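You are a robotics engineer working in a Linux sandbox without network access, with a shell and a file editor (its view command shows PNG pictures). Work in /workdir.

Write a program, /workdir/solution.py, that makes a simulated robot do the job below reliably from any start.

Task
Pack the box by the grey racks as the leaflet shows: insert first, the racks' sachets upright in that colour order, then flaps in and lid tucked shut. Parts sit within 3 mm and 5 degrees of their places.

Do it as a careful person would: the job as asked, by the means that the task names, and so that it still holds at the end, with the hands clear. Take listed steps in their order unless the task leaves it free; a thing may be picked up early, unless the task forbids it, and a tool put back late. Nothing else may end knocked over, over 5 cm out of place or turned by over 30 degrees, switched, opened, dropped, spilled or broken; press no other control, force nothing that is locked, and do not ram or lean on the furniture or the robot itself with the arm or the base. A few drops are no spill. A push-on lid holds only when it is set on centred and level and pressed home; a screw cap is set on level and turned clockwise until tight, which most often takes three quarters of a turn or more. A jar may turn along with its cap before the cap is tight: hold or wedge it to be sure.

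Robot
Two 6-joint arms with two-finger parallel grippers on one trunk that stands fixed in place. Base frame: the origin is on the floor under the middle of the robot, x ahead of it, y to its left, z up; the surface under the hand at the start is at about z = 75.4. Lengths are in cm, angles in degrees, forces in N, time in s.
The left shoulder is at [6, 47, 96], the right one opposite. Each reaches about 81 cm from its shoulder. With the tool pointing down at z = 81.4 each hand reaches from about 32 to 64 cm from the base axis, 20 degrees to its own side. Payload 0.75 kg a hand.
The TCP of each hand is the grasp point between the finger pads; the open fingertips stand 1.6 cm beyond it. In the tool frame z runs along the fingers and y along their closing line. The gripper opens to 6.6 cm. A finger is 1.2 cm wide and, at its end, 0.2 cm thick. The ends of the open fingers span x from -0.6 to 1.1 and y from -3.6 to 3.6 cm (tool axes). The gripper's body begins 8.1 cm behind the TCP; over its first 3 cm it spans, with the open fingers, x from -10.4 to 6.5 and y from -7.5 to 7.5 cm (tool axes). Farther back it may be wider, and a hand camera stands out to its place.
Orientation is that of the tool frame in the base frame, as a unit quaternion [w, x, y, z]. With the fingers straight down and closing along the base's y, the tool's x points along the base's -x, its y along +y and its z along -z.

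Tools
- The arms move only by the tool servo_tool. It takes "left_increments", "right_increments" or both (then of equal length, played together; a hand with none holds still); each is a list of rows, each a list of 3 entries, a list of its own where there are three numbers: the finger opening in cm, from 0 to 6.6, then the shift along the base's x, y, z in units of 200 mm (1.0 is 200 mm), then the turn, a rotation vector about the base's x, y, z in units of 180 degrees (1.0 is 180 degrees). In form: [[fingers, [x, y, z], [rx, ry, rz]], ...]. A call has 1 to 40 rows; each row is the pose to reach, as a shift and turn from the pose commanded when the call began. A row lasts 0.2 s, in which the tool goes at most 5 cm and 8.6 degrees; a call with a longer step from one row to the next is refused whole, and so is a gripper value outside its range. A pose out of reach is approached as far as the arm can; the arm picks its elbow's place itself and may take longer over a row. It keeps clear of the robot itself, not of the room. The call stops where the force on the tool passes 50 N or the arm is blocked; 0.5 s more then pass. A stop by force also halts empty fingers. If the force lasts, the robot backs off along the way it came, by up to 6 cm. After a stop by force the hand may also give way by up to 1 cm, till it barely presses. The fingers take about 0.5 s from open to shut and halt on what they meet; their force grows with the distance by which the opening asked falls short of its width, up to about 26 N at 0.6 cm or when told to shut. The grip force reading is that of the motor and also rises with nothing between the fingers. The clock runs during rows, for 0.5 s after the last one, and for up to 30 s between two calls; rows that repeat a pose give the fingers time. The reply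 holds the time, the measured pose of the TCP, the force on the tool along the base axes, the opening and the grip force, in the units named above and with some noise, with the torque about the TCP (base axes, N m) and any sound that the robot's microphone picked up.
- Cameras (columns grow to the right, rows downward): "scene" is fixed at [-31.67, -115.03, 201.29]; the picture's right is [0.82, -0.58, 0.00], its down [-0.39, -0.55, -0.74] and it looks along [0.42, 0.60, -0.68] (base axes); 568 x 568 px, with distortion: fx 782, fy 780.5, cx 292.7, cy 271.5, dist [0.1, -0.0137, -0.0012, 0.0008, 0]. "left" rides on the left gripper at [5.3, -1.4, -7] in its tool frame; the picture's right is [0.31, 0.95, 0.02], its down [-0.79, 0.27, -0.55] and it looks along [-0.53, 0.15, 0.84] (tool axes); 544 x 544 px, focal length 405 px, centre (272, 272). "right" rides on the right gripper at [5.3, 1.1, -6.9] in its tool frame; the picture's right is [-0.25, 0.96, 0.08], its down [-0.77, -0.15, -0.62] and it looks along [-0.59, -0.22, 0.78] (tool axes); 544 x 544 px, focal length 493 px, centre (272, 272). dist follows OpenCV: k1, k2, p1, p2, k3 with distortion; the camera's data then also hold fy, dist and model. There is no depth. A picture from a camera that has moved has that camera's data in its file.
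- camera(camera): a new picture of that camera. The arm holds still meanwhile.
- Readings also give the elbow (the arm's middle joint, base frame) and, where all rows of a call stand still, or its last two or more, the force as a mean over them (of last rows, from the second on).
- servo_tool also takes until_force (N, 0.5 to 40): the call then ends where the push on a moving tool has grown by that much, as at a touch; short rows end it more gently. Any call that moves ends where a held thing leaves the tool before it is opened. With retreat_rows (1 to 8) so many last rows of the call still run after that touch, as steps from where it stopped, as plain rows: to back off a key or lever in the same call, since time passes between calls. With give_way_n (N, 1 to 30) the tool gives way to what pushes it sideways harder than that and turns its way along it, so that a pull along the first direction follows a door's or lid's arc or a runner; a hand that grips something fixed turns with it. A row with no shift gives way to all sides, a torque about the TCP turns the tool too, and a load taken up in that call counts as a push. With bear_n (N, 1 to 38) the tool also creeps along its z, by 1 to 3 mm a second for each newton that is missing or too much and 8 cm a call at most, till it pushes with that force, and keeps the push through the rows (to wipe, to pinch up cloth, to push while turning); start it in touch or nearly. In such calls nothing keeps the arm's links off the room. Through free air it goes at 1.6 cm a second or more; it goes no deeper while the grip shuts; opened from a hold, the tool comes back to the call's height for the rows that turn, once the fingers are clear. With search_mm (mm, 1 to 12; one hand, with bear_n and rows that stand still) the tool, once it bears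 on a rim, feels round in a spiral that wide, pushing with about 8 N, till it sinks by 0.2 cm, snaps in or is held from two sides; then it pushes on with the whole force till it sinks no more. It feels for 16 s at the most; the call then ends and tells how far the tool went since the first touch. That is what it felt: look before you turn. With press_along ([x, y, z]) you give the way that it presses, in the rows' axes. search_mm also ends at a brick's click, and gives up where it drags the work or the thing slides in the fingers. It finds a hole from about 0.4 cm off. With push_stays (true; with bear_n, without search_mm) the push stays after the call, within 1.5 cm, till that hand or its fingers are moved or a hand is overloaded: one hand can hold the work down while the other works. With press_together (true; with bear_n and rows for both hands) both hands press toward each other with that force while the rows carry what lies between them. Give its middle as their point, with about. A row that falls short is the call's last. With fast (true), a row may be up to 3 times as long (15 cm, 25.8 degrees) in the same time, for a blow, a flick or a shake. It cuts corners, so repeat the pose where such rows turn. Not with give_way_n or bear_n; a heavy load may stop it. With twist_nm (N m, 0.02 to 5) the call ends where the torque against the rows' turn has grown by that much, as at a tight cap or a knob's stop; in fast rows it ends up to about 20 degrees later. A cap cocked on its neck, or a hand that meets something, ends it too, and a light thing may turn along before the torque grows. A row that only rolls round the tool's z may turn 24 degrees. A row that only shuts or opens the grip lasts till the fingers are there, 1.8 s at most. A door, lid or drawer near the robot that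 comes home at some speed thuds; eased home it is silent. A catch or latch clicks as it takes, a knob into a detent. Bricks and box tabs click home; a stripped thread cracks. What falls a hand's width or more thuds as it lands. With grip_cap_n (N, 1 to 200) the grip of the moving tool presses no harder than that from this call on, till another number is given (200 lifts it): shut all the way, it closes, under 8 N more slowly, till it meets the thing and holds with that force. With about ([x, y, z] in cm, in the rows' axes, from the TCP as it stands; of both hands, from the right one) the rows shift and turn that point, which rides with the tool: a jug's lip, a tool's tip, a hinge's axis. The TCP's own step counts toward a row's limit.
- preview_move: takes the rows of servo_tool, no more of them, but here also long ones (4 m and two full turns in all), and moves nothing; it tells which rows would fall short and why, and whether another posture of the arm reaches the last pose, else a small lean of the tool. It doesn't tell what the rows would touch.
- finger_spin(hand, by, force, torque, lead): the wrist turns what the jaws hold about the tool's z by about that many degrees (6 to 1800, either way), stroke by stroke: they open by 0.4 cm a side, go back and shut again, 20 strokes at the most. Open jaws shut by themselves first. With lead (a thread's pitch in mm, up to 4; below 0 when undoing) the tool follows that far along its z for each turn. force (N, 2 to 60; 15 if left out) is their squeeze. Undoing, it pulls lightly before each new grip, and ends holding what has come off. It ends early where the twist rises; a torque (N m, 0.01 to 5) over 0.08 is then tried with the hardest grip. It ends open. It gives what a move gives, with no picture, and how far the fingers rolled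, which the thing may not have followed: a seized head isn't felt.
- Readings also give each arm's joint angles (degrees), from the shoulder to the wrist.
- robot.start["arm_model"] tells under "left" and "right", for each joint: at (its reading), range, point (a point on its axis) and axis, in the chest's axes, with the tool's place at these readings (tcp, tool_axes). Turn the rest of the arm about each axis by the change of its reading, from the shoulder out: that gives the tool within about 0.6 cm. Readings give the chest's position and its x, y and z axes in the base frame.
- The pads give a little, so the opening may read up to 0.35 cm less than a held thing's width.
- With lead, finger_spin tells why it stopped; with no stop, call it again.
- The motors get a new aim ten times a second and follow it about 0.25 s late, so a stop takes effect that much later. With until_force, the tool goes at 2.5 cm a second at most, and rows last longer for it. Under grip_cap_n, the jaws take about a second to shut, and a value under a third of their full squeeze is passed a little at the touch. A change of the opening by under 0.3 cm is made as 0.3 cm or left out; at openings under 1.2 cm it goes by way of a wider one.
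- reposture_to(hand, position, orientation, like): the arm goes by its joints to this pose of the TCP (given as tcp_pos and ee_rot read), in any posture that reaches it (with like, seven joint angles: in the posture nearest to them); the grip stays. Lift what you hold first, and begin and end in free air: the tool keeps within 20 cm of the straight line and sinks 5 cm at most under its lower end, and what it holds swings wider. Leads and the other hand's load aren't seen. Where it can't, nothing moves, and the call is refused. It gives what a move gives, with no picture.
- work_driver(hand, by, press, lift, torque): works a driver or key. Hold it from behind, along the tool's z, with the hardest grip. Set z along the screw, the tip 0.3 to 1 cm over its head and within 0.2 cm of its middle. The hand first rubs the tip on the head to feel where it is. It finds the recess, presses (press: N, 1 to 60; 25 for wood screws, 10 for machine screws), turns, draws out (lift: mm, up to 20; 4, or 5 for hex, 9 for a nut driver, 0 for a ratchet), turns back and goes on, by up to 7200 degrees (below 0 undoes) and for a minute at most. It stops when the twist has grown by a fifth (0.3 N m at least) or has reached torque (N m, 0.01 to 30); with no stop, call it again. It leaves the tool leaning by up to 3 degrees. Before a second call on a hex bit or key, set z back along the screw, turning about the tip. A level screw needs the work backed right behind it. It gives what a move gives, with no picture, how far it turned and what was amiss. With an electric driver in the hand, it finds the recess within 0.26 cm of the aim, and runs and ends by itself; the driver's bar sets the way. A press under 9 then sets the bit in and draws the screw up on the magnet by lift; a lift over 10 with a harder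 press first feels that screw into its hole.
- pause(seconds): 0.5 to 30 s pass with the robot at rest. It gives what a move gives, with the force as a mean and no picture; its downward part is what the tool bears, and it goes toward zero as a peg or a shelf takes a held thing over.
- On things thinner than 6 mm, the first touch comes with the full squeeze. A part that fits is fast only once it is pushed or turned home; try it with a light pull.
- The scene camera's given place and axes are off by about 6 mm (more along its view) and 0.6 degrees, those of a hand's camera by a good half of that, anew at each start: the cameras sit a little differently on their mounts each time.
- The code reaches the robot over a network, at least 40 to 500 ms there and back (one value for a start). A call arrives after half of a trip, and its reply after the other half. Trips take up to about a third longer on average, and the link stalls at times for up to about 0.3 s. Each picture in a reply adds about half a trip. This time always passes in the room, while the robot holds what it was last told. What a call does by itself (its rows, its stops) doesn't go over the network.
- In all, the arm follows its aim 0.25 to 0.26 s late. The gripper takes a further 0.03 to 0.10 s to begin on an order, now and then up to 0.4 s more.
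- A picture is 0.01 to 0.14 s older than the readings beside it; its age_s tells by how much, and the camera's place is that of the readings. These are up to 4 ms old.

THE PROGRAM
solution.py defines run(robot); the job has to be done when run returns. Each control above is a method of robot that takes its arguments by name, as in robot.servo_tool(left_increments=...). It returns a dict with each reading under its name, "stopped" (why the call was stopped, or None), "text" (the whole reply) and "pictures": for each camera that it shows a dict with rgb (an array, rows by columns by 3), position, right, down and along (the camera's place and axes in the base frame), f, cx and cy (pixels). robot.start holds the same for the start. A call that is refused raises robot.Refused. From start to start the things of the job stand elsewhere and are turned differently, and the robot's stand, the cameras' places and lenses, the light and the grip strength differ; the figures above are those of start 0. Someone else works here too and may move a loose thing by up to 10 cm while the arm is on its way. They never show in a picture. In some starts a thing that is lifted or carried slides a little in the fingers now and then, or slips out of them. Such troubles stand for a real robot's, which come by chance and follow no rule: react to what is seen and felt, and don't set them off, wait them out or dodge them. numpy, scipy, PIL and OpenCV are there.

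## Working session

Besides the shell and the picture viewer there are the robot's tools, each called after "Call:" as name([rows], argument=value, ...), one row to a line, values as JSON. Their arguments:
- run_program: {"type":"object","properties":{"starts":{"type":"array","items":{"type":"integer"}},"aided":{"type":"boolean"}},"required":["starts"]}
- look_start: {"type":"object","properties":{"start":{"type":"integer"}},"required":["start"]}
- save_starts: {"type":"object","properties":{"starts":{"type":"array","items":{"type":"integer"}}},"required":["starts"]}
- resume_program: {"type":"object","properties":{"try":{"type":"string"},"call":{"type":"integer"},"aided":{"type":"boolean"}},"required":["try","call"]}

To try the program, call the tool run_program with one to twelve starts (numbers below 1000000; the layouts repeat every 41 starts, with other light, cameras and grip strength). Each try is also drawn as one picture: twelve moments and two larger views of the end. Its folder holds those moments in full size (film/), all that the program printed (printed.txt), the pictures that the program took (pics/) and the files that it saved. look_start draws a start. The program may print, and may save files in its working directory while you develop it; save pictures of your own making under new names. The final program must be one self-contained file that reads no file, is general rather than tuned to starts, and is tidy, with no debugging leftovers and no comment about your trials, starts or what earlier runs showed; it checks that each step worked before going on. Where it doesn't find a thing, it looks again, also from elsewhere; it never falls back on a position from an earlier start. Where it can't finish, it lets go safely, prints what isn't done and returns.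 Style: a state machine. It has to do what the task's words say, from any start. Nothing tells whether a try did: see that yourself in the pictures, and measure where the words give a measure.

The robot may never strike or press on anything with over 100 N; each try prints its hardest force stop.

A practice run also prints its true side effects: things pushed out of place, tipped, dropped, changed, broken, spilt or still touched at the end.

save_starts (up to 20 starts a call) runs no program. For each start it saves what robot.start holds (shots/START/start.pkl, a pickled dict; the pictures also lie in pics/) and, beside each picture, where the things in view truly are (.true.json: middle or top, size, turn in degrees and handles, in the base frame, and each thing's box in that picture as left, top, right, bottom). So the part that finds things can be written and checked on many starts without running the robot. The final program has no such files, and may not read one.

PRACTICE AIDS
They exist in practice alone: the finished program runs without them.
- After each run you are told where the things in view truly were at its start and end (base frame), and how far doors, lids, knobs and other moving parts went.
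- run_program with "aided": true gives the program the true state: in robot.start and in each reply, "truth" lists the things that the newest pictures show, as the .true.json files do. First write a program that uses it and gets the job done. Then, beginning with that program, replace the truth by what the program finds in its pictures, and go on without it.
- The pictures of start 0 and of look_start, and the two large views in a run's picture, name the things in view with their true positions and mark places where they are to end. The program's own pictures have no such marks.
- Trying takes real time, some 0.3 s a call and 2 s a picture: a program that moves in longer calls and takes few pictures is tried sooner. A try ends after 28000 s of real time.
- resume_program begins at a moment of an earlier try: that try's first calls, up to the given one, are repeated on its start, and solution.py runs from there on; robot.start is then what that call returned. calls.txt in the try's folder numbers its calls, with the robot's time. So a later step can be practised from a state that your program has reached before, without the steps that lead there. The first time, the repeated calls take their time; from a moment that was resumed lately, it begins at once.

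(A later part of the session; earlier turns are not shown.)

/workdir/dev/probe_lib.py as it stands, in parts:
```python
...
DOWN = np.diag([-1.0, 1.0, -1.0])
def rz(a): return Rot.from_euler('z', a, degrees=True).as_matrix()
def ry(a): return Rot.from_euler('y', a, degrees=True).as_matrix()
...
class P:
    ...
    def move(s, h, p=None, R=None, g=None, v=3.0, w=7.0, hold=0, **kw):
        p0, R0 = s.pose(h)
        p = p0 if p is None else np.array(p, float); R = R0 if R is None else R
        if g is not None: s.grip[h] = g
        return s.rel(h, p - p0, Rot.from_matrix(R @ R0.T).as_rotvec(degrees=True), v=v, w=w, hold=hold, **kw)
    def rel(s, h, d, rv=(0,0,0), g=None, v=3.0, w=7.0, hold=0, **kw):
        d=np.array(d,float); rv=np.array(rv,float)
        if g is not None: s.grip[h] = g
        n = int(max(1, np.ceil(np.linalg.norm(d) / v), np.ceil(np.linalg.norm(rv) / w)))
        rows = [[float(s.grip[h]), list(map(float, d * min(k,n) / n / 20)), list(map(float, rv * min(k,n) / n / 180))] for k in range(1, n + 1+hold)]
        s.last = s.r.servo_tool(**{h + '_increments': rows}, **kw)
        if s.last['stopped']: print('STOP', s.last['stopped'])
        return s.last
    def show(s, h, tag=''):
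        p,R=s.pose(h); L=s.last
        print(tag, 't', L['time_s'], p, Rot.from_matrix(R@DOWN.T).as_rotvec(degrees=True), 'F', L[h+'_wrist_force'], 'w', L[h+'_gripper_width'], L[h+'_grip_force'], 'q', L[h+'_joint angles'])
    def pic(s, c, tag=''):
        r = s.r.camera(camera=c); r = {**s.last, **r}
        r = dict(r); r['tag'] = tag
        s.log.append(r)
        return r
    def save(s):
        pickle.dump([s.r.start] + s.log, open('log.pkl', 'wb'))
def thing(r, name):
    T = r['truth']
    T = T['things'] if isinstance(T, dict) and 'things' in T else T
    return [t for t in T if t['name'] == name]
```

View /workdir/out/m1.png

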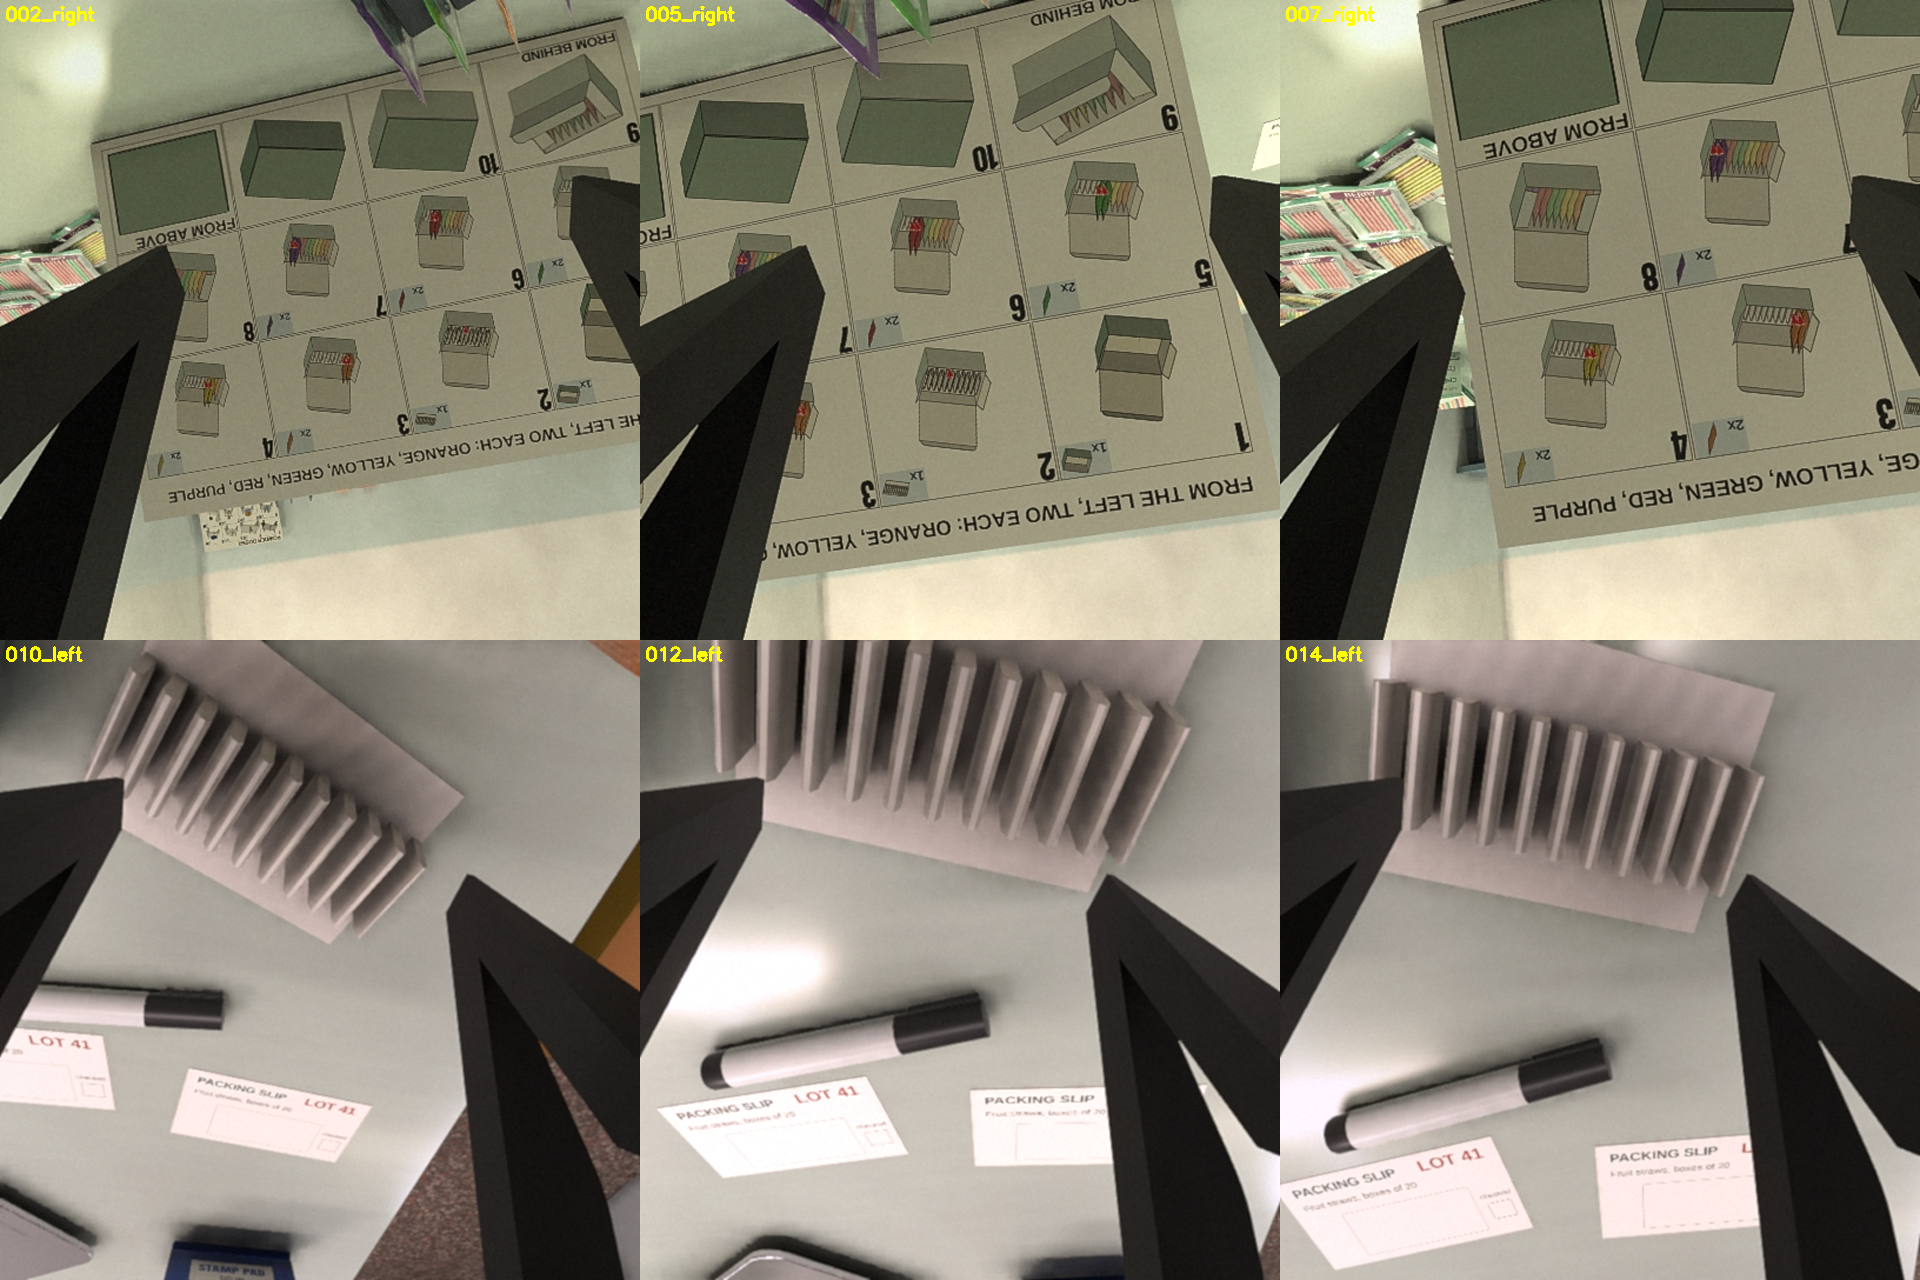

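View /workdir/out/m.png

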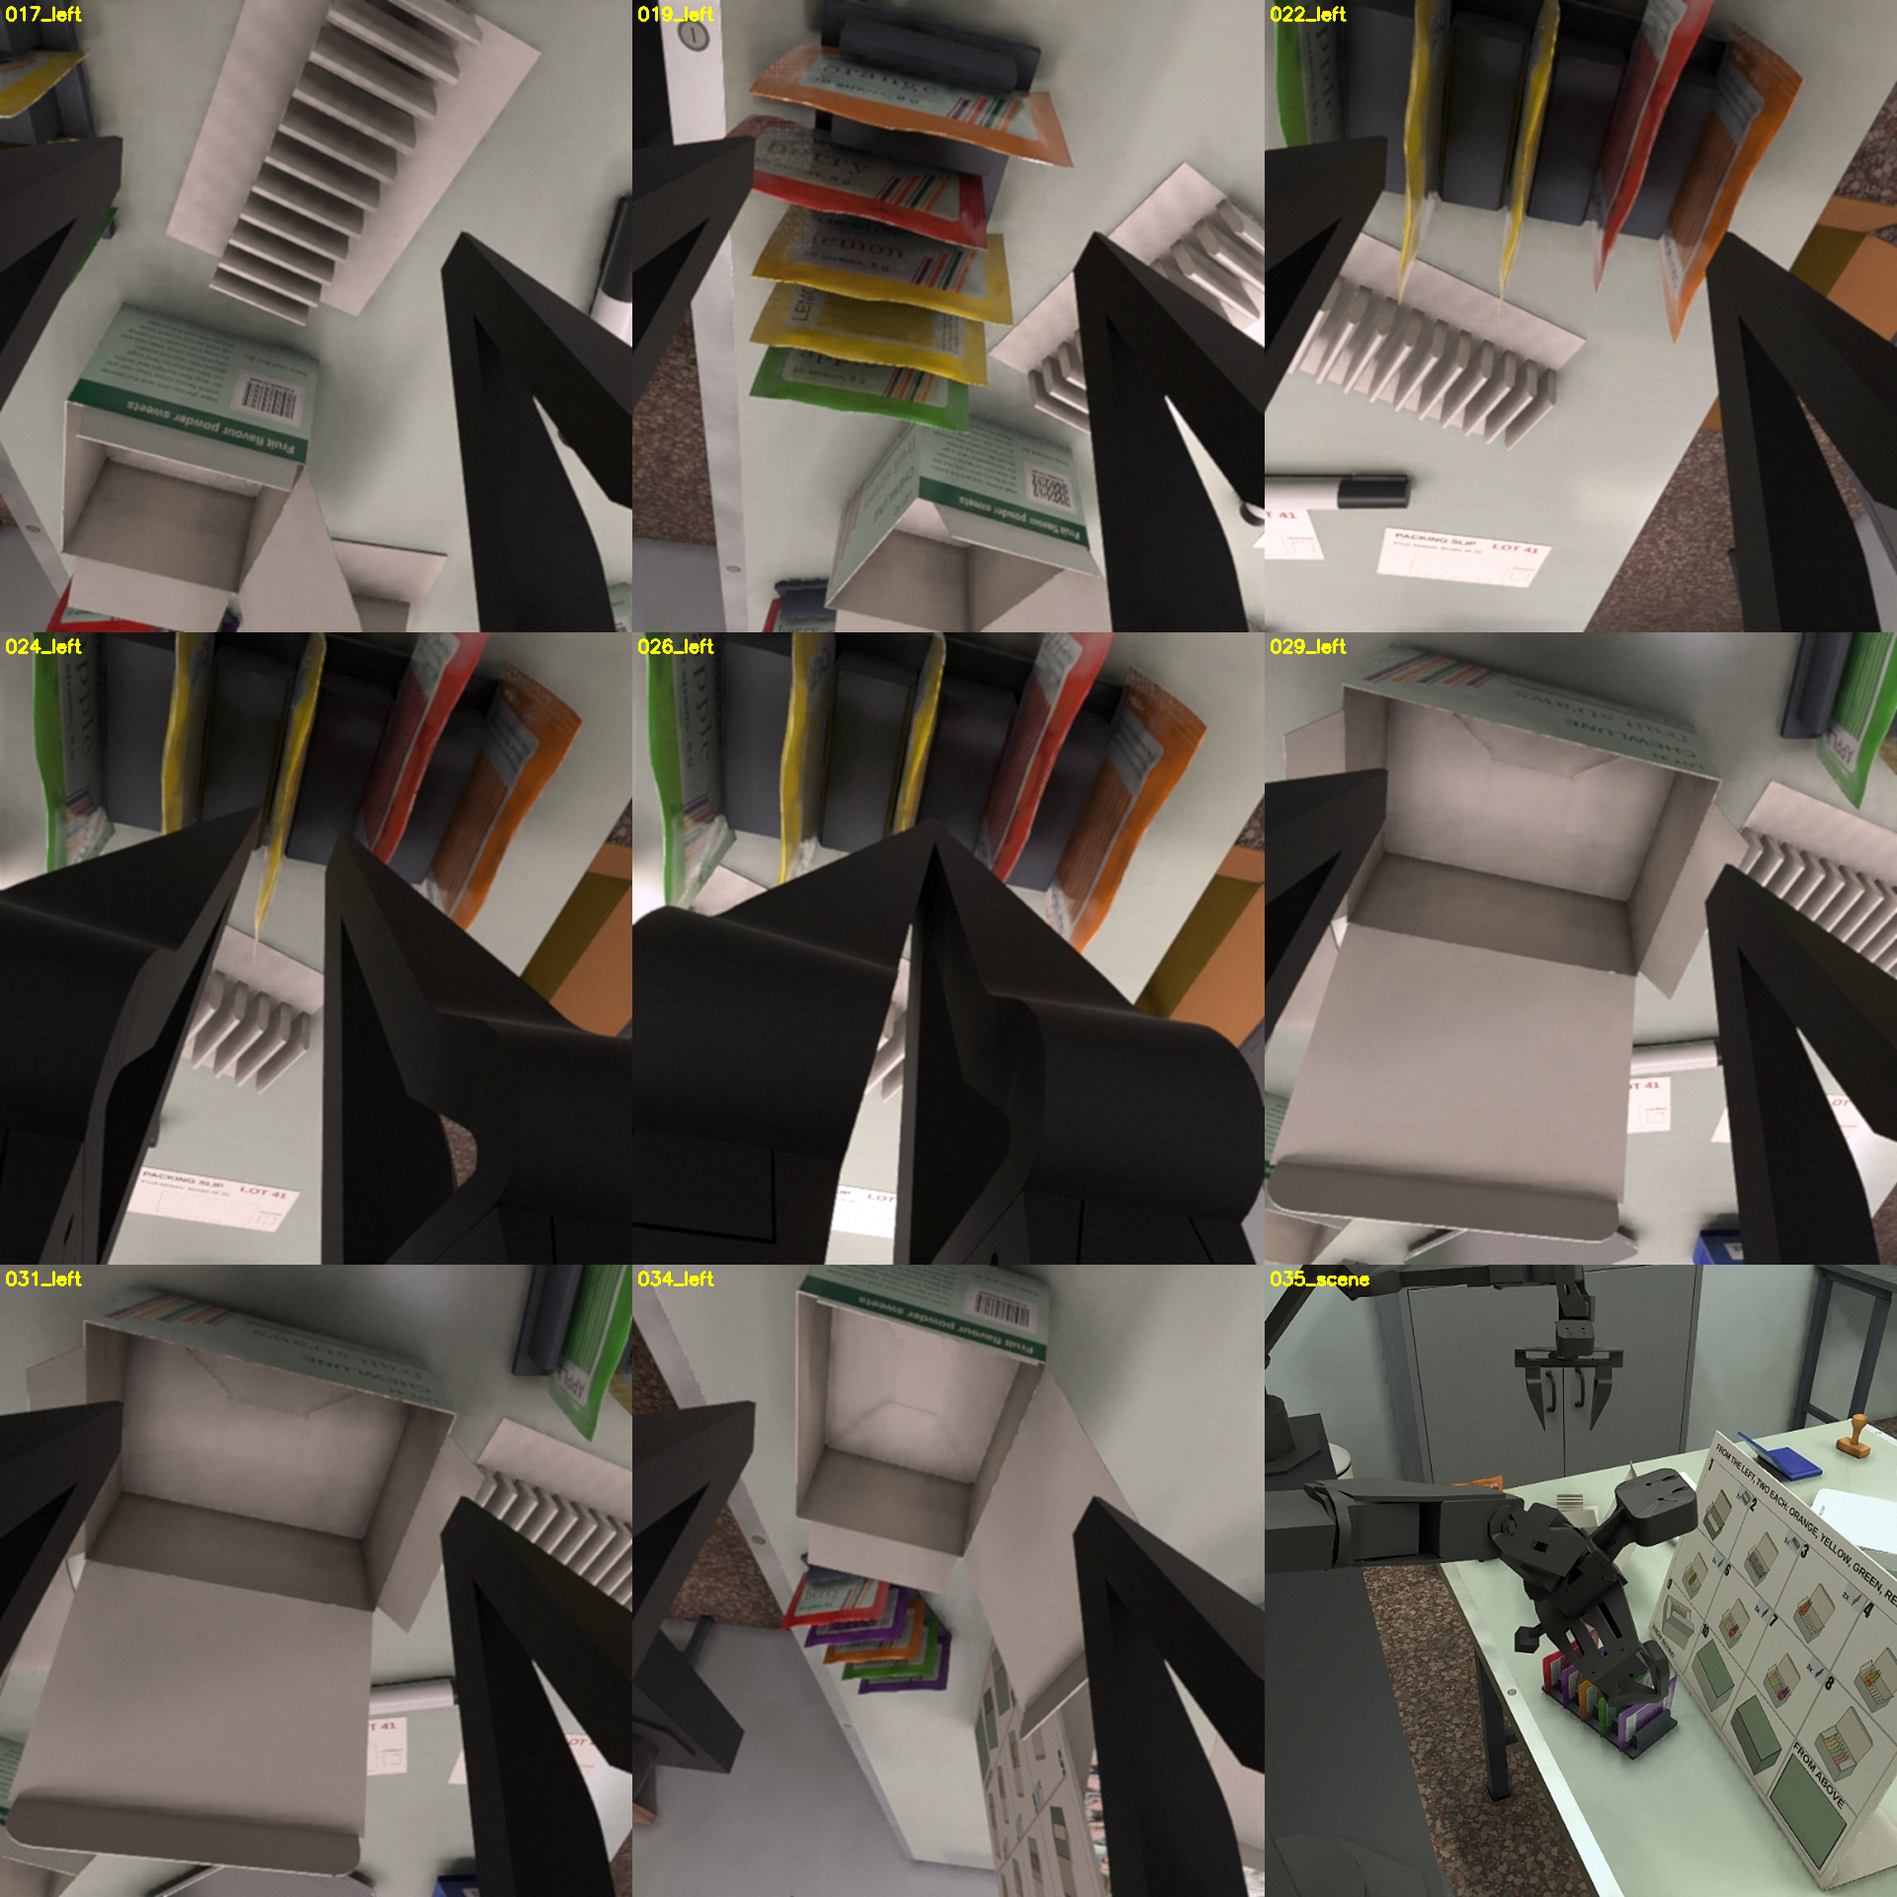

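```bash
cd /workdir; cat dev/probe_lib.py - > solution.py <<'E'
def run(robot):
    s = P(robot)
    t=time.time()
    b=thing(robot.start,'variety box')[0]; bc=np.array(b['centre']); by=b['yaw']+90; z0=b['foot_top_z'][0]
    i=thing(robot.start,'slotted insert')[0]; ic=np.array(i['centre']); iy=(i['yaw']%180)-90
    bc[2]=z0; ic[2]=z0
    s.move('right', [28, -30, 104], DOWN)
    def view(h,c,yaw,pitch,back,up,side=0,tag=''):
        p=c+rz(yaw)@np.array([-back,side,up])
        s.move(h,p,rz(yaw)@ry(-pitch)@DOWN,hold=2); s.show(h,tag); s.pic(h,tag)
    for a in [(by,0,8,20),(by-30,15,4,20),(by-70,20,4,22),(by-100,10,4,22),(by+20,20,6,18),(by,35,4,20),(by,20,2,17),(by,20,2,13),(by,20,2,10),(by,20,2,16)]:
        view('left',bc,*a,tag='box')
    for d in [(0,0,0),(0,.2,0),(0,.2,0),(0,.2,0),(0,.2,0),(0,-.2,0),(0,-.2,0),(0,-.2,0),(0,-.2,0),(0,-.2,0),(.3,0,0),(.3,0,0),(.3,0,0),(-.3,0,0),(-.3,0,0),(-.3,0,0),(-.3,0,0)]:
        s.rel('left',d,hold=1); s.show('left',str(d)); s.pic('left','box')
    s.last=robot.pause(seconds=3); s.show('left','pause')
    s.rel('left',(0,0,0),hold=15); s.show('left','hold')
    s.rel('left',(-5,0,8))
    for a in [(iy,0,6,22),(iy,20,2,10),(iy,20,0,6),(iy-45,20,1,10),(iy-90,20,3,9),(iy-90,45,5,8)]:
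        view('left',ic,*a,tag='insert')
    s.rel('left',(0,0,15))
    s.move('left', [28, 30, 104], DOWN)
    for a in [(by,0,8,22),(by+30,15,4,22),(by+70,20,4,22),(by-20,20,6,20),(by,35,4,20),(by,20,2,17),(by,20,2,13),(by,20,2,10),(by,20,2,16)]:
        view('right',bc,*a,tag='box')
    print(time.time()-t)
    s.save()
E
```

```text
(no output)
```

Call:
run_program(starts=[0,25,8], aided=true)

```text
start 0: the program ran to its end; ended at 85 s after 90 calls; force stops 0; side effects: none; picture: runs/006_start0/film.png
truly, at the start (base frame, cm): variety box middle [42.1, -5.0, 78.7], turned -96.0 degrees; slotted insert middle [48.4, 19.1, 76.7], turned 73.0 degrees; orange sachet middle [34.6, 16.8, 79.1]; orange sachet middle [32.5, -28.4, 79.1]; lemon sachet middle [35.6, 19.8, 79.1]; lemon sachet middle [31.4, -31.3, 79.1]; apple sachet middle [34.8, -22.6, 79.1]; apple sachet middle [33.7, -25.5, 79.1]; berry sachet middle [37.6, 25.7, 79.1]; berry sachet middle [35.9, -19.7, 79.1]; grape sachet middle [33.6, 13.9, 79.1]; grape sachet middle [37.5, 22.4, 79.1]; variety box left dust flap middle [43.1, 2.5, 83.1], turned to 118.0 degrees (shut 0.0, open 150.0); variety box right dust flap middle [41.5, -12.6, 83.1], turned to 118.0 degrees (shut 0.0, open 150.0); variety box tuck flap middle [51.3, -6.0, 92.4], turned to 62.0 degrees (shut 10.0, open 80.0); variety box lid middle [49.4, -5.8, 86.8], turned to 115.0 degrees (shut 0.0, open 115.0)
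truly, at the end (base frame, cm): variety box middle [42.1, -5.0, 78.7], turned -96.0 degrees; slotted insert middle [48.4, 19.1, 76.7], turned 73.0 degrees; orange sachet middle [34.6, 16.8, 79.1]; orange sachet middle [32.5, -28.4, 79.1]; lemon sachet middle [35.6, 19.8, 79.1]; lemon sachet middle [31.4, -31.3, 79.1]; apple sachet middle [34.8, -22.6, 79.1]; apple sachet middle [33.7, -25.5, 79.1]; berry sachet middle [37.6, 25.7, 79.1]; berry sachet middle [35.9, -19.7, 79.1]; grape sachet middle [33.6, 13.9, 79.1]; grape sachet middle [37.5, 22.4, 79.1]; variety box right dust flap middle [41.5, -12.6, 83.1], turned to 118.0 degrees (shut 0.0, open 150.0); variety box left dust flap middle [43.1, 2.5, 83.1], turned to 118.0 degrees (shut 0.0, open 150.0); variety box lid middle [49.4, -5.8, 86.8], turned to 115.0 degrees (shut 0.0, open 115.0); variety box tuck flap middle [51.3, -6.0, 92.4], turned to 62.0 degrees (shut 10.0, open 80.0)
truly, parts that move: variety box left dust flap turns from 0 (shut) to 150 (open) degrees: 118 at the start, 118 to 118 on the way, 118 at the end; variety box right dust flap turns from 0 (shut) to 150 (open) degrees: 118 at the start, 118 to 118 on the way, 118 at the end; variety box tuck flap turns from 10 (shut) to 80 (open) degrees: 62 at the start, 62 to 62 on the way, 62 at the end; variety box lid turns from 0 (shut) to 115 (open) degrees: 115 at the start, 115 to 115 on the way, 115 at the end
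1 [40.23 -4.86 88.56] [  0.69 -18.77  -6.22] F [15.6, -28.3, -0.4] w 6.6 0.1 q [61.7, 58.8, 0.0, 29.3, -16.4, 82.8, 56.2]
(-0.3, 0, 0) t 38.1 [39.99 -4.79 88.56] [  0.69 -18.77  -6.1 ] F [17.4, -30.0, 0.8] w 6.6 0.0 q [61.9, 58.0, 0.0, 30.9, -16.5, 82.2, 56.6]
pause t 41.8 [39.99 -4.79 88.56] [  0.69 -18.77  -6.1 ] F [16.3, -29.1, 0.1] w 6.6 0.1 q [61.9, 58.0, 0.0, 30.9, -16.5, 82.2, 56.6]
hold t 45.6 [39.99 -4.79 88.56] [  0.69 -18.77  -6.1 ] F [16.5, -30.1, 0.9] w 6.6 0.1 q [61.9, 58.0, 0.0, 30.9, -16.5, 82.2, 56.6]
insert t 50.0 [42.61 20.69 98.76] [ -1.61   0.34 -15.51] F [14.2, -9.9, -0.2] w 6.6 0.0 q [35.0, 18.6, 0.0, 78.7, 1.6, 82.3, 19.3]
insert t 52.1 [46.41 19.9  87.19] [ -4.05 -21.18 -17.13] F [0.9, 0.0, 5.2] w 6.6 0.0 q [36.4, 21.0, 0.0, 101.5, -10.1, 37.4, 26.0]
insert t 53.7 [47.7  19.28 80.88] [ -2.77 -19.42 -17.11] F [-9.5, 6.9, 4.7] w 6.6 0.0 q [36.2, 30.9, 0.0, 98.3, -11.9, 33.0, 27.8]
insert t 56.2 [47.87 20.09 83.41] [-11.47 -15.7  -60.99] F [-0.7, -0.9, -7.5] w 6.6 0.1 q [28.1, 29.3, 0.0, 95.0, 17.1, 42.4, -44.8]
insert t 58.7 [49.78 21.76 86.13] [ -20.32  -15.91 -105.46] F [-15.0, 5.8, 0.0] w 6.6 0.0 q [21.4, 34.7, 0.0, 80.3, 24.6, 64.7, -96.2]
insert t 60.5 [50.12 23.82 83.54] [ -40.96  -31.6  -100.76] F [-0.2, -0.9, 3.1] w 6.6 0.1 q [11.3, 41.1, 0.0, 83.4, 48.7, 69.1, -119.7]
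box t 69.1 [34.04 -4.4  97.14] [ 0.   -1.03 -6.07] F [-12.1, -19.3, -6.1] w 6.6 0.0 q [57.0, 31.8, 0.0, 60.6, -0.9, 87.2, 63.1]
box t 71.2 [38.36 -6.07 95.85] [  2.43 -12.61  24.06] F [12.5, 19.0, 3.0] w 6.6 0.0 q [54.2, 26.5, 0.0, 72.8, -7.1, 69.9, 31.8]
box t 73.4 [40.38 -8.72 97.41] [ 12.62 -17.1   63.08] F [14.7, 14.5, 3.3] w 6.6 0.0 q [45.1, 19.6, 0.0, 82.0, 9.0, 60.0, -22.0]
box t 77.1 [36.68 -2.76 96.72] [ -6.51 -21.51 -25.11] F [-10.7, -23.3, -6.0] w 6.6 0.0 q [63.3, 39.5, 0.0, 50.7, -22.2, 90.9, 88.6]
box t 78.9 [38.13 -4.42 93.68] [ -3.14 -33.96  -5.93] F [8.3, 18.9, 0.2] w 6.6 0.0 q [64.5, 30.2, 0.0, 76.7, -35.7, 66.5, 83.3]
box t 80.6 [39.79 -4.77 93.86] [  0.58 -20.64  -5.88] F [-11.6, -17.4, -3.1] w 6.6 0.0 q [57.8, 31.5, 0.0, 69.9, -19.0, 68.8, 69.2]
box t 82.0 [40.25 -4.66 88.78] [ -0.92 -20.17  -6.11] F [2.4, 4.1, 5.5] w 6.6 0.1 q [57.5, 36.0, 0.0, 71.9, -20.0, 64.0, 71.2]
box t 83.5 [40.13 -4.95 85.31] [ -0.92 -20.17  -5.99] F [2.8, 5.3, 5.2] w 6.6 0.0 q [57.5, 38.0, 0.0, 75.5, -21.1, 58.9, 73.2]
box t 85.0 [39.88 -5.1  88.59] [ -3.45 -18.41  -5.52] F [-2.2, -2.9, -8.4] w 6.6 0.0 q [57.5, 37.0, 0.0, 70.2, -19.1, 67.7, 69.6]
100.93464756011963

start 25: the program ran to its end; ended at 97 s after 90 calls; force stops 0; side effects: none; picture: runs/006_start25/film.png
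truly, at the start (base frame, cm): variety box middle [40.2, 0.7, 79.0], turned -93.0 degrees; slotted insert middle [50.6, 18.2, 77.1], turned -110.0 degrees; orange sachet middle [37.3, -18.9, 79.5]; orange sachet middle [33.7, 15.9, 79.5]; lemon sachet middle [38.1, -24.9, 79.5]; lemon sachet middle [33.1, 18.9, 79.5]; apple sachet middle [34.4, 13.0, 79.5]; apple sachet middle [31.7, 24.8, 79.5]; berry sachet middle [37.2, -15.8, 79.5]; berry sachet middle [37.2, -12.8, 79.5]; grape sachet middle [37.3, -21.9, 79.5]; grape sachet middle [32.4, 21.9, 79.5]; variety box left dust flap middle [40.9, 8.1, 83.3], turned to 118.0 degrees (shut 0.0, open 150.0); variety box right dust flap middle [40.0, -6.6, 83.3], turned to 118.0 degrees (shut 0.0, open 150.0); variety box tuck flap middle [49.3, 0.2, 92.3], turned to 62.0 degrees (shut 10.0, open 80.0); variety box lid middle [47.4, 0.3, 87.0], turned to 115.0 degrees (shut 0.0, open 115.0)
truly, at the end (base frame, cm): variety box middle [40.2, 0.7, 79.0], turned -93.0 degrees; slotted insert middle [50.6, 18.2, 77.1], turned -110.0 degrees; orange sachet middle [37.3, -18.9, 79.5]; orange sachet middle [33.7, 15.9, 79.5]; lemon sachet middle [38.1, -24.9, 79.5]; lemon sachet middle [33.1, 18.9, 79.5]; apple sachet middle [34.4, 13.0, 79.5]; apple sachet middle [31.7, 24.8, 79.5]; berry sachet middle [37.2, -15.8, 79.5]; berry sachet middle [37.2, -12.8, 79.5]; grape sachet middle [37.3, -21.9, 79.5]; grape sachet middle [32.4, 21.9, 79.5]; variety box left dust flap middle [40.9, 8.1, 83.3], turned to 118.0 degrees (shut 0.0, open 150.0); variety box right dust flap middle [40.0, -6.6, 83.3], turned to 118.0 degrees (shut 0.0, open 150.0); variety box lid middle [47.4, 0.3, 87.0], turned to 115.0 degrees (shut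 0.0, open 115.0); variety box tuck flap middle [49.3, 0.2, 92.3], turned to 62.0 degrees (shut 10.0, open 80.0)
truly, parts that move: variety box left dust flap turns from 0 (shut) to 150 (open) degrees: 118 at the start, 118 to 118 on the way, 118 at the end; variety box right dust flap turns from 0 (shut) to 150 (open) degrees: 118 at the start, 118 to 118 on the way, 118 at the end; variety box tuck flap turns from 10 (shut) to 80 (open) degrees: 62 at the start, 62 to 62 on the way, 62 at the end; variety box lid turns from 0 (shut) to 115 (open) degrees: 115 at the start, 115 to 115 on the way, 115 at the end
0.61 91.02] [  0.58 -19.69  -2.99] F [6.0, -10.7, 2.3] w 6.61 0.0 q [60.9, 39.5, 0.0, 61.0, -18.2, 70.6, 62.6]
(-0.3, 0, 0) t 46.5 [38.31  0.62 90.7 ] [  0.92 -19.58  -2.99] F [7.7, -12.5, 3.1] w 6.61 0.1 q [61.1, 39.5, 0.0, 61.7, -18.3, 70.5, 63.0]
pause t 50.3 [38.31  0.62 90.7 ] [  0.92 -19.58  -2.99] F [7.9, -12.2, 3.0] w 6.61 0.0 q [61.1, 39.5, 0.0, 61.7, -18.3, 70.5, 63.0]
hold t 54.2 [38.31  0.62 90.7 ] [  0.92 -19.58  -2.99] F [7.1, -12.7, 3.0] w 6.61 0.2 q [61.1, 39.5, 0.0, 61.7, -18.3, 70.5, 63.0]
insert t 58.3 [44.6  20.14 99.46] [ -2.07   0.81 -18.64] F [-5.2, 4.0, -5.5] w 6.61 0.1 q [33.9, 22.6, 0.0, 71.2, 2.3, 86.0, 15.0]
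insert t 60.6 [48.87 19.05 86.8 ] [ -4.29 -21.44 -19.7 ] F [3.0, -2.8, 5.9] w 6.61 0.0 q [35.1, 25.2, 0.0, 95.4, -8.2, 38.6, 20.6]
insert t 62.2 [50.09 18.43 81.42] [ -3.24 -18.97 -20.02] F [-13.0, 7.7, 3.5] w 6.61 0.0 q [34.8, 33.9, 0.0, 91.2, -8.2, 36.7, 20.3]
insert t 64.8 [50.02 19.06 83.84] [-12.26 -15.42 -63.98] F [-1.9, -0.6, -8.3] w 6.61 0.0 q [27.6, 33.1, 0.0, 87.1, 17.4, 47.3, -47.5]
insert t 67.5 [52.11 20.7  86.91] [ -20.78  -16.06 -108.64] F [-19.2, 6.8, -0.2] w 6.61 0.0 q [21.5, 39.5, 0.0, 69.9, 23.8, 70.5, -96.8]
insert t 69.6 [52.46 22.86 83.8 ] [ -42.66  -29.81 -103.5 ] F [-10.5, 1.9, 3.2] w 6.61 0.1 q [12.0, 46.9, 0.0, 71.3, 46.1, 75.5, -115.5]
box t 78.8 [32.25  0.67 97.56] [-0.11 -0.57 -3.09] F [-13.7, -25.5, -7.4] w 6.61 0.0 q [61.4, 42.1, 0.0, 41.7, -0.6, 96.1, 64.4]
box t 81.1 [36.36 -0.75 96.2 ] [  2.44 -12.87  27.25] F [12.9, 22.4, 4.4] w 6.61 0.0 q [59.4, 33.8, 0.0, 59.9, -7.7, 75.7, 33.2]
box t 83.5 [38.9  -2.94 97.91] [ 13.66 -16.35  66.24] F [11.1, 16.3, 2.3] w 6.61 0.1 q [50.5, 26.6, 0.0, 70.0, 8.4, 64.9, -18.8]
box t 87.4 [34.63  2.48 96.19] [ -7.31 -21.71 -21.82] F [2.7, 4.0, -0.8] w 6.61 0.0 q [67.7, 59.8, 0.0, 13.3, -23.8, 108.4, 82.4]
box t 89.5 [36.06  0.75 94.64] [ -1.51 -33.35  -2.56] F [1.9, 4.0, -5.0] w 6.61 0.0 q [68.5, 36.3, 0.0, 63.9, -33.5, 71.8, 79.6]
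box t 91.2 [37.99  0.98 95.04] [  1.61 -21.08  -3.34] F [-11.9, -22.9, -5.5] w 6.61 0.2 q [62.5, 39.8, 0.0, 53.3, -18.7, 76.7, 68.6]
box t 93.0 [38.38  0.82 89.25] [  0.   -20.28  -3.11] F [1.9, 5.1, 5.5] w 6.61 0.1 q [62.1, 43.2, 0.0, 57.9, -19.2, 70.6, 70.3]
box t 94.7 [38.26  0.72 85.95] [ -0.46 -19.92  -3.45] F [2.5, 5.9, 5.5] w 6.61 0.0 q [62.1, 45.3, 0.0, 60.4, -19.6, 66.9, 72.0]
box t 96.3 [38.23  0.43 89.03] [ -3.45 -18.76  -2.65] F [-2.0, -3.2, -7.7] w 6.61 0.0 q [62.1, 45.5, 0.0, 53.8, -18.8, 75.9, 68.5]
107.01168727874756

start 8: the program ran to its end; ended at 95 s after 90 calls; force stops 0; side effects: none; picture: runs/006_start8/film.png
truly, at the start (base frame, cm): variety box middle [43.2, -3.2, 78.6], turned -101.0 degrees; slotted insert middle [49.3, 19.0, 76.6], turned -92.0 degrees; orange sachet middle [37.4, 15.5, 79.1]; orange sachet middle [36.3, 18.7, 79.1]; lemon sachet middle [34.5, -18.6, 79.1]; lemon sachet middle [36.6, 12.5, 79.1]; apple sachet middle [37.9, 24.9, 79.1]; apple sachet middle [34.7, -24.8, 79.1]; berry sachet middle [36.0, 22.0, 79.1]; berry sachet middle [34.6, -21.7, 79.1]; grape sachet middle [34.8, -27.9, 79.1]; grape sachet middle [34.9, -31.1, 79.1]; variety box right dust flap middle [42.0, -10.8, 83.0], turned to 118.0 degrees (shut 0.0, open 150.0); variety box tuck flap middle [52.4, -5.0, 92.3], turned to 62.0 degrees (shut 10.0, open 80.0); variety box lid middle [50.5, -4.6, 86.8], turned to 115.0 degrees (shut 0.0, open 115.0); variety box left dust flap middle [44.8, 4.2, 83.0], turned to 118.0 degrees (shut 0.0, open 150.0)
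truly, at the end (base frame, cm): variety box middle [43.2, -3.2, 78.6], turned -101.0 degrees; slotted insert middle [49.3, 19.0, 76.6], turned -92.0 degrees; orange sachet middle [37.4, 15.5, 79.1]; orange sachet middle [36.3, 18.7, 79.1]; lemon sachet middle [34.5, -18.6, 79.1]; lemon sachet middle [36.6, 12.5, 79.1]; apple sachet middle [37.9, 24.9, 79.1]; apple sachet middle [34.7, -24.8, 79.1]; berry sachet middle [36.0, 22.0, 79.1]; berry sachet middle [34.6, -21.7, 79.1]; grape sachet middle [34.8, -27.9, 79.1]; grape sachet middle [34.9, -31.1, 79.1]; variety box right dust flap middle [42.0, -10.8, 83.0], turned to 118.0 degrees (shut 0.0, open 150.0); variety box lid middle [50.5, -4.6, 86.8], turned to 115.0 degrees (shut 0.0, open 115.0); variety box left dust flap middle [44.8, 4.2, 83.0], turned to 118.0 degrees (shut 0.0, open 150.0); variety box tuck flap middle [52.4, -5.0, 92.3], turned to 62.0 degrees (shut 10.0, open 80.0)
truly, parts that move: variety box right dust flap turns from 0 (shut) to 150 (open) degrees: 118 at the start, 118 to 118 on the way, 118 at the end; variety box tuck flap turns from 10 (shut) to 80 (open) degrees: 62 at the start, 62 to 62 on the way, 62 at the end; variety box lid turns from 0 (shut) to 115 (open) degrees: 115 at the start, 115 to 115 on the way, 115 at the end; variety box left dust flap turns from 0 (shut) to 150 (open) degrees: 118 at the start, 118 to 118 on the way, 118 at the end
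0) t 44.2 [41.6  -2.75 89.82] [ -0.58 -19.13 -10.83] F [9.7, -13.6, 4.2] w 6.6 0.0 q [59.3, 50.7, 0.0, 42.6, -15.5, 75.2, 50.8]
(-0.3, 0, 0) t 45.5 [41.11 -2.69 89.17] [  0.   -18.79 -10.95] F [13.4, -22.5, 1.9] w 6.6 0.0 q [59.7, 50.5, 0.0, 44.1, -15.7, 74.7, 51.4]
pause t 49.3 [41.11 -2.69 89.17] [  0.   -18.79 -10.95] F [13.8, -22.1, 2.4] w 6.6 0.1 q [59.7, 50.5, 0.0, 44.1, -15.7, 74.7, 51.4]
hold t 53.2 [41.11 -2.69 89.17] [  0.   -18.79 -10.95] F [13.6, -22.2, 1.7] w 6.6 0.1 q [59.7, 50.5, 0.0, 44.1, -15.7, 74.7, 51.4]
insert t 57.2 [43.41 18.75 98.7 ] [-1.26 -0.34 -1.03] F [14.7, -13.4, 1.3] w 6.6 0.0 q [36.7, 21.8, 0.0, 73.9, 0.9, 83.3, 35.6]
insert t 59.5 [47.11 19.63 86.94] [ -1.5  -21.31  -2.3 ] F [3.0, -1.5, 5.3] w 6.6 0.0 q [38.3, 23.6, 0.0, 97.6, -17.3, 42.1, 47.1]
insert t 61.4 [48.74 19.04 80.74] [ -0.12 -19.34  -2.19] F [-11.1, 6.9, 4.4] w 6.6 0.0 q [37.6, 33.7, 0.0, 93.2, -18.2, 38.7, 48.1]
insert t 64.0 [48.46 19.89 83.37] [ -8.64 -16.92 -46.02] F [2.2, -1.0, -7.7] w 6.6 0.1 q [30.1, 28.9, 0.0, 95.7, 10.1, 38.4, -23.4]
insert t 66.6 [49.7  21.7  86.09] [-17.88 -16.72 -91.07] F [-15.5, 4.5, -0.1] w 6.6 0.2 q [22.0, 31.9, 0.0, 85.3, 24.6, 57.9, -82.6]
insert t 68.7 [49.95 23.89 83.59] [-35.51 -35.38 -86.69] F [2.4, -1.5, 3.6] w 6.6 0.0 q [11.5, 35.3, 0.0, 94.9, 56.7, 56.4, -116.3]
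box t 77.2 [35.14 -2.15 97.3 ] [  0.23  -0.69 -10.78] F [-13.0, -22.5, -7.1] w 6.6 0.0 q [57.2, 38.6, 0.0, 48.4, -0.4, 92.5, 67.9]
box t 79.4 [39.19 -4.22 95.24] [  1.15 -13.26  18.92] F [13.6, 20.3, 2.5] w 6.6 0.2 q [55.4, 31.8, 0.0, 65.3, -9.0, 73.1, 38.3]
box t 81.9 [41.25 -6.62 97.34] [ 12.15 -16.6   58.1 ] F [13.7, 15.5, 1.4] w 6.6 0.2 q [46.5, 23.9, 0.0, 75.4, 7.1, 62.3, -14.4]
box t 85.8 [38.13 -0.19 96.96] [ -7.47 -21.46 -29.86] F [-7.0, -15.4, -2.7] w 6.6 0.1 q [63.2, 56.9, 0.0, 17.6, -23.3, 107.2, 86.7]
box t 87.8 [39.27 -2.57 93.16] [ -5.36 -33.65 -10.6 ] F [10.2, 21.7, -0.8] w 6.6 0.0 q [64.6, 37.5, 0.0, 64.9, -34.9, 73.7, 84.4]
box t 89.6 [41.01 -2.69 94.25] [  0.12 -21.13 -11.54] F [-12.0, -19.0, -4.2] w 6.6 0.1 q [58.3, 37.8, 0.0, 58.3, -19.5, 75.0, 73.5]
box t 91.4 [41.21 -2.71 88.69] [ -1.15 -19.96 -10.73] F [1.1, 4.0, 5.1] w 6.6 0.0 q [57.8, 41.6, 0.0, 61.9, -19.5, 69.5, 74.5]
box t 93.1 [41.28 -2.99 85.07] [ -2.65 -19.85 -10.96] F [-1.0, 0.1, 4.7] w 6.6 0.0 q [57.8, 44.6, 0.0, 63.6, -20.6, 66.4, 76.3]
box t 94.9 [41.06 -3.18 88.3 ] [ -4.27 -18.67 -10.49] F [0.9, 0.8, -8.4] w 6.6 0.1 q [57.8, 43.4, 0.0, 59.3, -19.4, 73.5, 73.4]
105.4829478263855
```

```bash
cd /workdir; sed -n 7,28p runs/006_start25/printed.txt | cut -c1-150
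```

```text
box t 19.9 [37.91  0.79 94.56] [ -1.96 -20.97  -2.54] F [-9.6, 17.6, -3.5] w 6.61 0.0 q [61.4, 34.7, 0.0, 63.1, -18.1, 70.6, 63.1]
box t 21.6 [38.11  0.53 89.15] [ -1.04 -20.05  -3.  ] F [1.2, -4.6, 6.0] w 6.61 0.0 q [61.2, 38.8, 0.0, 66.1, -18.4, 64.9, 64.5]
box t 23.2 [38.21  0.94 85.87] [ -1.04 -20.05  -3.  ] F [0.7, -4.5, 5.3] w 6.61 0.0 q [60.8, 40.4, 0.0, 69.8, -19.2, 59.9, 66.1]
box t 24.9 [38.22  1.27 89.1 ] [  2.53 -18.77  -3.11] F [0.4, 0.2, -7.0] w 6.61 0.0 q [60.9, 40.3, 0.0, 63.3, -18.5, 69.9, 63.1]
(0, 0, 0) t 26.3 [38.22  1.27 89.1 ] [  2.53 -18.77  -3.11] F [-0.3, 1.0, -8.5] w 6.61 0.1 q [60.9, 40.3, 0.0, 63.3, -18.5, 69.9, 63.1]
(0, 0.2, 0) t 27.6 [38.24  1.26 89.25] [  2.42 -18.88  -3.22] F [4.9, -8.2, -4.4] w 6.61 0.0 q [60.9, 40.1, 0.0, 63.3, -18.5, 69.9, 63.1]
(0, 0.2, 0) t 28.8 [38.27  1.24 89.38] [  2.42 -18.88  -3.22] F [9.1, -17.3, -2.4] w 6.61 0.0 q [60.9, 40.0, 0.0, 63.3, -18.5, 69.8, 63.0]
(0, 0.2, 0) t 30.1 [38.28  1.4  89.46] [  2.07 -18.99  -3.34] F [12.1, -23.0, -1.4] w 6.61 0.2 q [60.8, 39.5, 0.0, 64.1, -18.5, 69.3, 62.9]
(0, 0.2, 0) t 31.3 [38.26  1.57 89.52] [  2.07 -18.99  -3.34] F [12.0, -20.8, -1.0] w 6.61 0.0 q [60.7, 39.1, 0.0, 64.8, -18.5, 68.9, 62.9]
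(0, -0.2, 0) t 32.6 [38.25  1.58 89.53] [  1.96 -18.99  -3.34] F [4.0, -7.7, -3.7] w 6.61 0.0 q [60.7, 39.0, 0.0, 64.8, -18.5, 68.9, 62.9]
(0, -0.2, 0) t 33.8 [38.28  1.6  89.56] [  2.07 -18.99  -3.22] F [-2.1, 5.0, -7.1] w 6.61 0.0 q [60.7, 39.0, 0.0, 64.7, -18.5, 69.1, 62.9]
(0, -0.2, 0) t 35.1 [38.36  1.43 89.99] [  1.84 -19.11  -3.11] F [-3.9, 8.6, -5.3] w 6.61 0.0 q [60.7, 39.0, 0.0, 64.0, -18.5, 69.5, 62.9]
(0, -0.2, 0) t 36.3 [38.37  1.24 90.24] [  1.5  -19.35  -3.11] F [-5.9, 10.8, -5.1] w 6.61 0.2 q [60.8, 39.0, 0.0, 63.5, -18.5, 69.7, 62.9]
(0, -0.2, 0) t 37.6 [38.42  1.02 90.65] [  1.15 -19.58  -2.99] F [-7.2, 14.2, -3.8] w 6.61 0.2 q [60.9, 39.0, 0.0, 62.7, -18.5, 70.0, 62.9]
(0.3, 0, 0) t 38.8 [38.54  0.75 91.09] [  0.58 -19.92  -2.99] F [-10.3, 17.5, -2.7] w 6.61 0.1 q [60.9, 39.0, 0.0, 61.9, -18.4, 70.2, 62.7]
(0.3, 0, 0) t 40.1 [38.89  0.76 91.29] [  0.46 -20.05  -3.11] F [-11.7, 19.1, -2.7] w 6.61 0.1 q [60.6, 39.1, 0.0, 61.4, -18.3, 70.3, 62.3]
(0.3, 0, 0) t 41.3 [39.16  0.72 91.38] [  0.46 -20.05  -3.11] F [-12.0, 20.7, -2.7] w 6.61 0.0 q [60.3, 39.5, 0.0, 60.5, -18.2, 70.6, 61.9]
(-0.3, 0, 0) t 42.6 [39.15  0.71 91.37] [  0.46 -20.05  -3.  ] F [-0.7, 2.2, 1.4] w 6.61 0.1 q [60.3, 39.5, 0.0, 60.5, -18.2, 70.6, 62.0]
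(-0.3, 0, 0) t 43.8 [38.93  0.67 91.18] [  0.58 -19.81  -2.99] F [5.3, -9.6, 3.4] w 6.61 0.1 q [60.6, 39.5, 0.0, 60.8, -18.2, 70.6, 62.2]
(-0.3, 0, 0) t 45.1 [38.6   0.61 91.02] [  0.58 -19.69  -2.99] F [6.0, -10.7, 2.3] w 6.61 0.0 q [60.9, 39.5, 0.0, 61.0, -18.2, 70.6, 62.6]
(-0.3, 0, 0) t 46.5 [38.31  0.62 90.7 ] [  0.92 -19.58  -2.99] F [7.7, -12.5, 3.1] w 6.61 0.1 q [61.1, 39.5, 0.0, 61.7, -18.3, 70.5, 63.0]
pause t 50.3 [38.31  0.62 90.7 ] [  0.92 -19.58  -2.99] F [7.9, -12.2, 3.0] w 6.61 0.0 q [61.1, 39.5, 0.0, 61.7, -18.3, 70.5, 63.0]
```

```bash
cd /workdir; cat > dev/kin0.py <<'E'
def expm(v):
    return cv2.Rodrigues(np.asarray(v, float))[0]
def logm(R):
    return Rot.from_matrix(R).as_rotvec()
class Chain:
    USED = [0, 1, 3, 4, 5, 6]
    def __init__(self, start, hand):
        m = start['arm_model'][hand]
        A = np.array(start['chest axes']).T; o = np.array(start['chest position'])
        self.q0 = np.radians(m['at'])[self.USED]
        self.lim = np.radians(m['range'])[self.USED]
        self.pt = np.array(m['point'])[self.USED] @ A.T + o
        ax = np.array(m['axis'])[self.USED] @ A.T
        self.ax = ax / np.linalg.norm(ax, axis=1)[:, None]
        self.p0 = A @ m['tcp'] + o
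        self.R0 = Rot.from_matrix(A @ np.array(m['tool_axes']).T).as_matrix()
    def fk(self, q, jac=False):
        R = np.eye(3); t = np.zeros(3); A = []; P = []
        for a, c, d in zip(self.ax, self.pt, q - self.q0):
            A.append(R @ a); P.append(R @ c + t)
            Q = expm(a * d); t = t + R @ (c - Q @ c); R = R @ Q
        p = R @ self.p0 + t
        if not jac: return p, R @ self.R0
        A = np.array(A)
        return p, R @ self.R0, np.vstack([np.cross(A, p - np.array(P)).T, A.T])
    def ik(self, p, R, q):
        q = np.array(q, float)
        for _ in range(40):
            p1, R1, J = self.fk(q, True)
            e = np.r_[p - p1, 20 * logm(R @ R1.T)]
            if np.linalg.norm(e) < 1e-3: return q
            J[3:] *= 20
            d = np.linalg.solve(J.T @ J + 0.01 * np.eye(6), J.T @ e)
            q += d * min(1, 0.3 / np.abs(d).max())
        return None
E
cat dev/probe_lib.py dev/kin0.py - > solution.py <<'E'
def run(robot):
    rng=np.random.default_rng(1)
    H=('left','right'); ch={h:Chain(robot.start,h) for h in H}
    qc={h:ch[h].q0.copy() for h in H}; log=[]
    def go(tg,speed,tag,hold=0):
        C={h:ch[h].fk(qc[h]) for h in H}
        n=1
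        for h in H:
            p,R=ch[h].fk(tg[h]); n=max(n,int(np.ceil(np.linalg.norm(p-C[h][0])/speed)),int(np.ceil(np.degrees(np.linalg.norm(logm(R@C[h][1].T)))/(2*speed))))
        n=min(n,36)
        kw={}
        for h in H:
            rows=[]
            for k in range(1,n+1+hold):
                p,R=ch[h].fk(qc[h]+(tg[h]-qc[h])*min(k,n)/n)
                rows.append([6.6,((p-C[h][0])/20).tolist(),(logm(R@C[h][1].T)/np.pi).tolist()])
            kw[h+'_increments']=rows
        r=robot.servo_tool(**kw)
        for h in H: qc[h]=tg[h].copy()
        log.append((tag,{h:qc[h].copy() for h in H},r))
    for k in range(5):
        tg={}
        for h,sg in zip(H,(1,-1)):
            p=np.array([rng.uniform(28,36),sg*[30,14,22,12,16][k],rng.uniform(92,98)])
            tg[h]=ch[h].ik(p,rz(rng.uniform(-20,20))@ry(-20)@DOWN,qc[h])
        go(tg,3,'big')
        go(tg,3,'still')
        for d,sp in [(3,1),(.2,1),(.2,1),(.1,1),(-3.5,1),(-.3,1),(-.1,1),(.3,1),(.3,1),(.3,1),(.3,1),(.5,1),(.5,1),(.5,1),(.5,1),(-3,3),(3,.3)]:
            go({h:qc[h]+np.radians(d)*np.array([1,-1,1,1,1,1]) for h in H},sp,d)
    pickle.dump(({k:v for k,v in robot.start.items() if k!='pictures'},log),open('log.pkl','wb'))
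E
```

```text
(no output)
```

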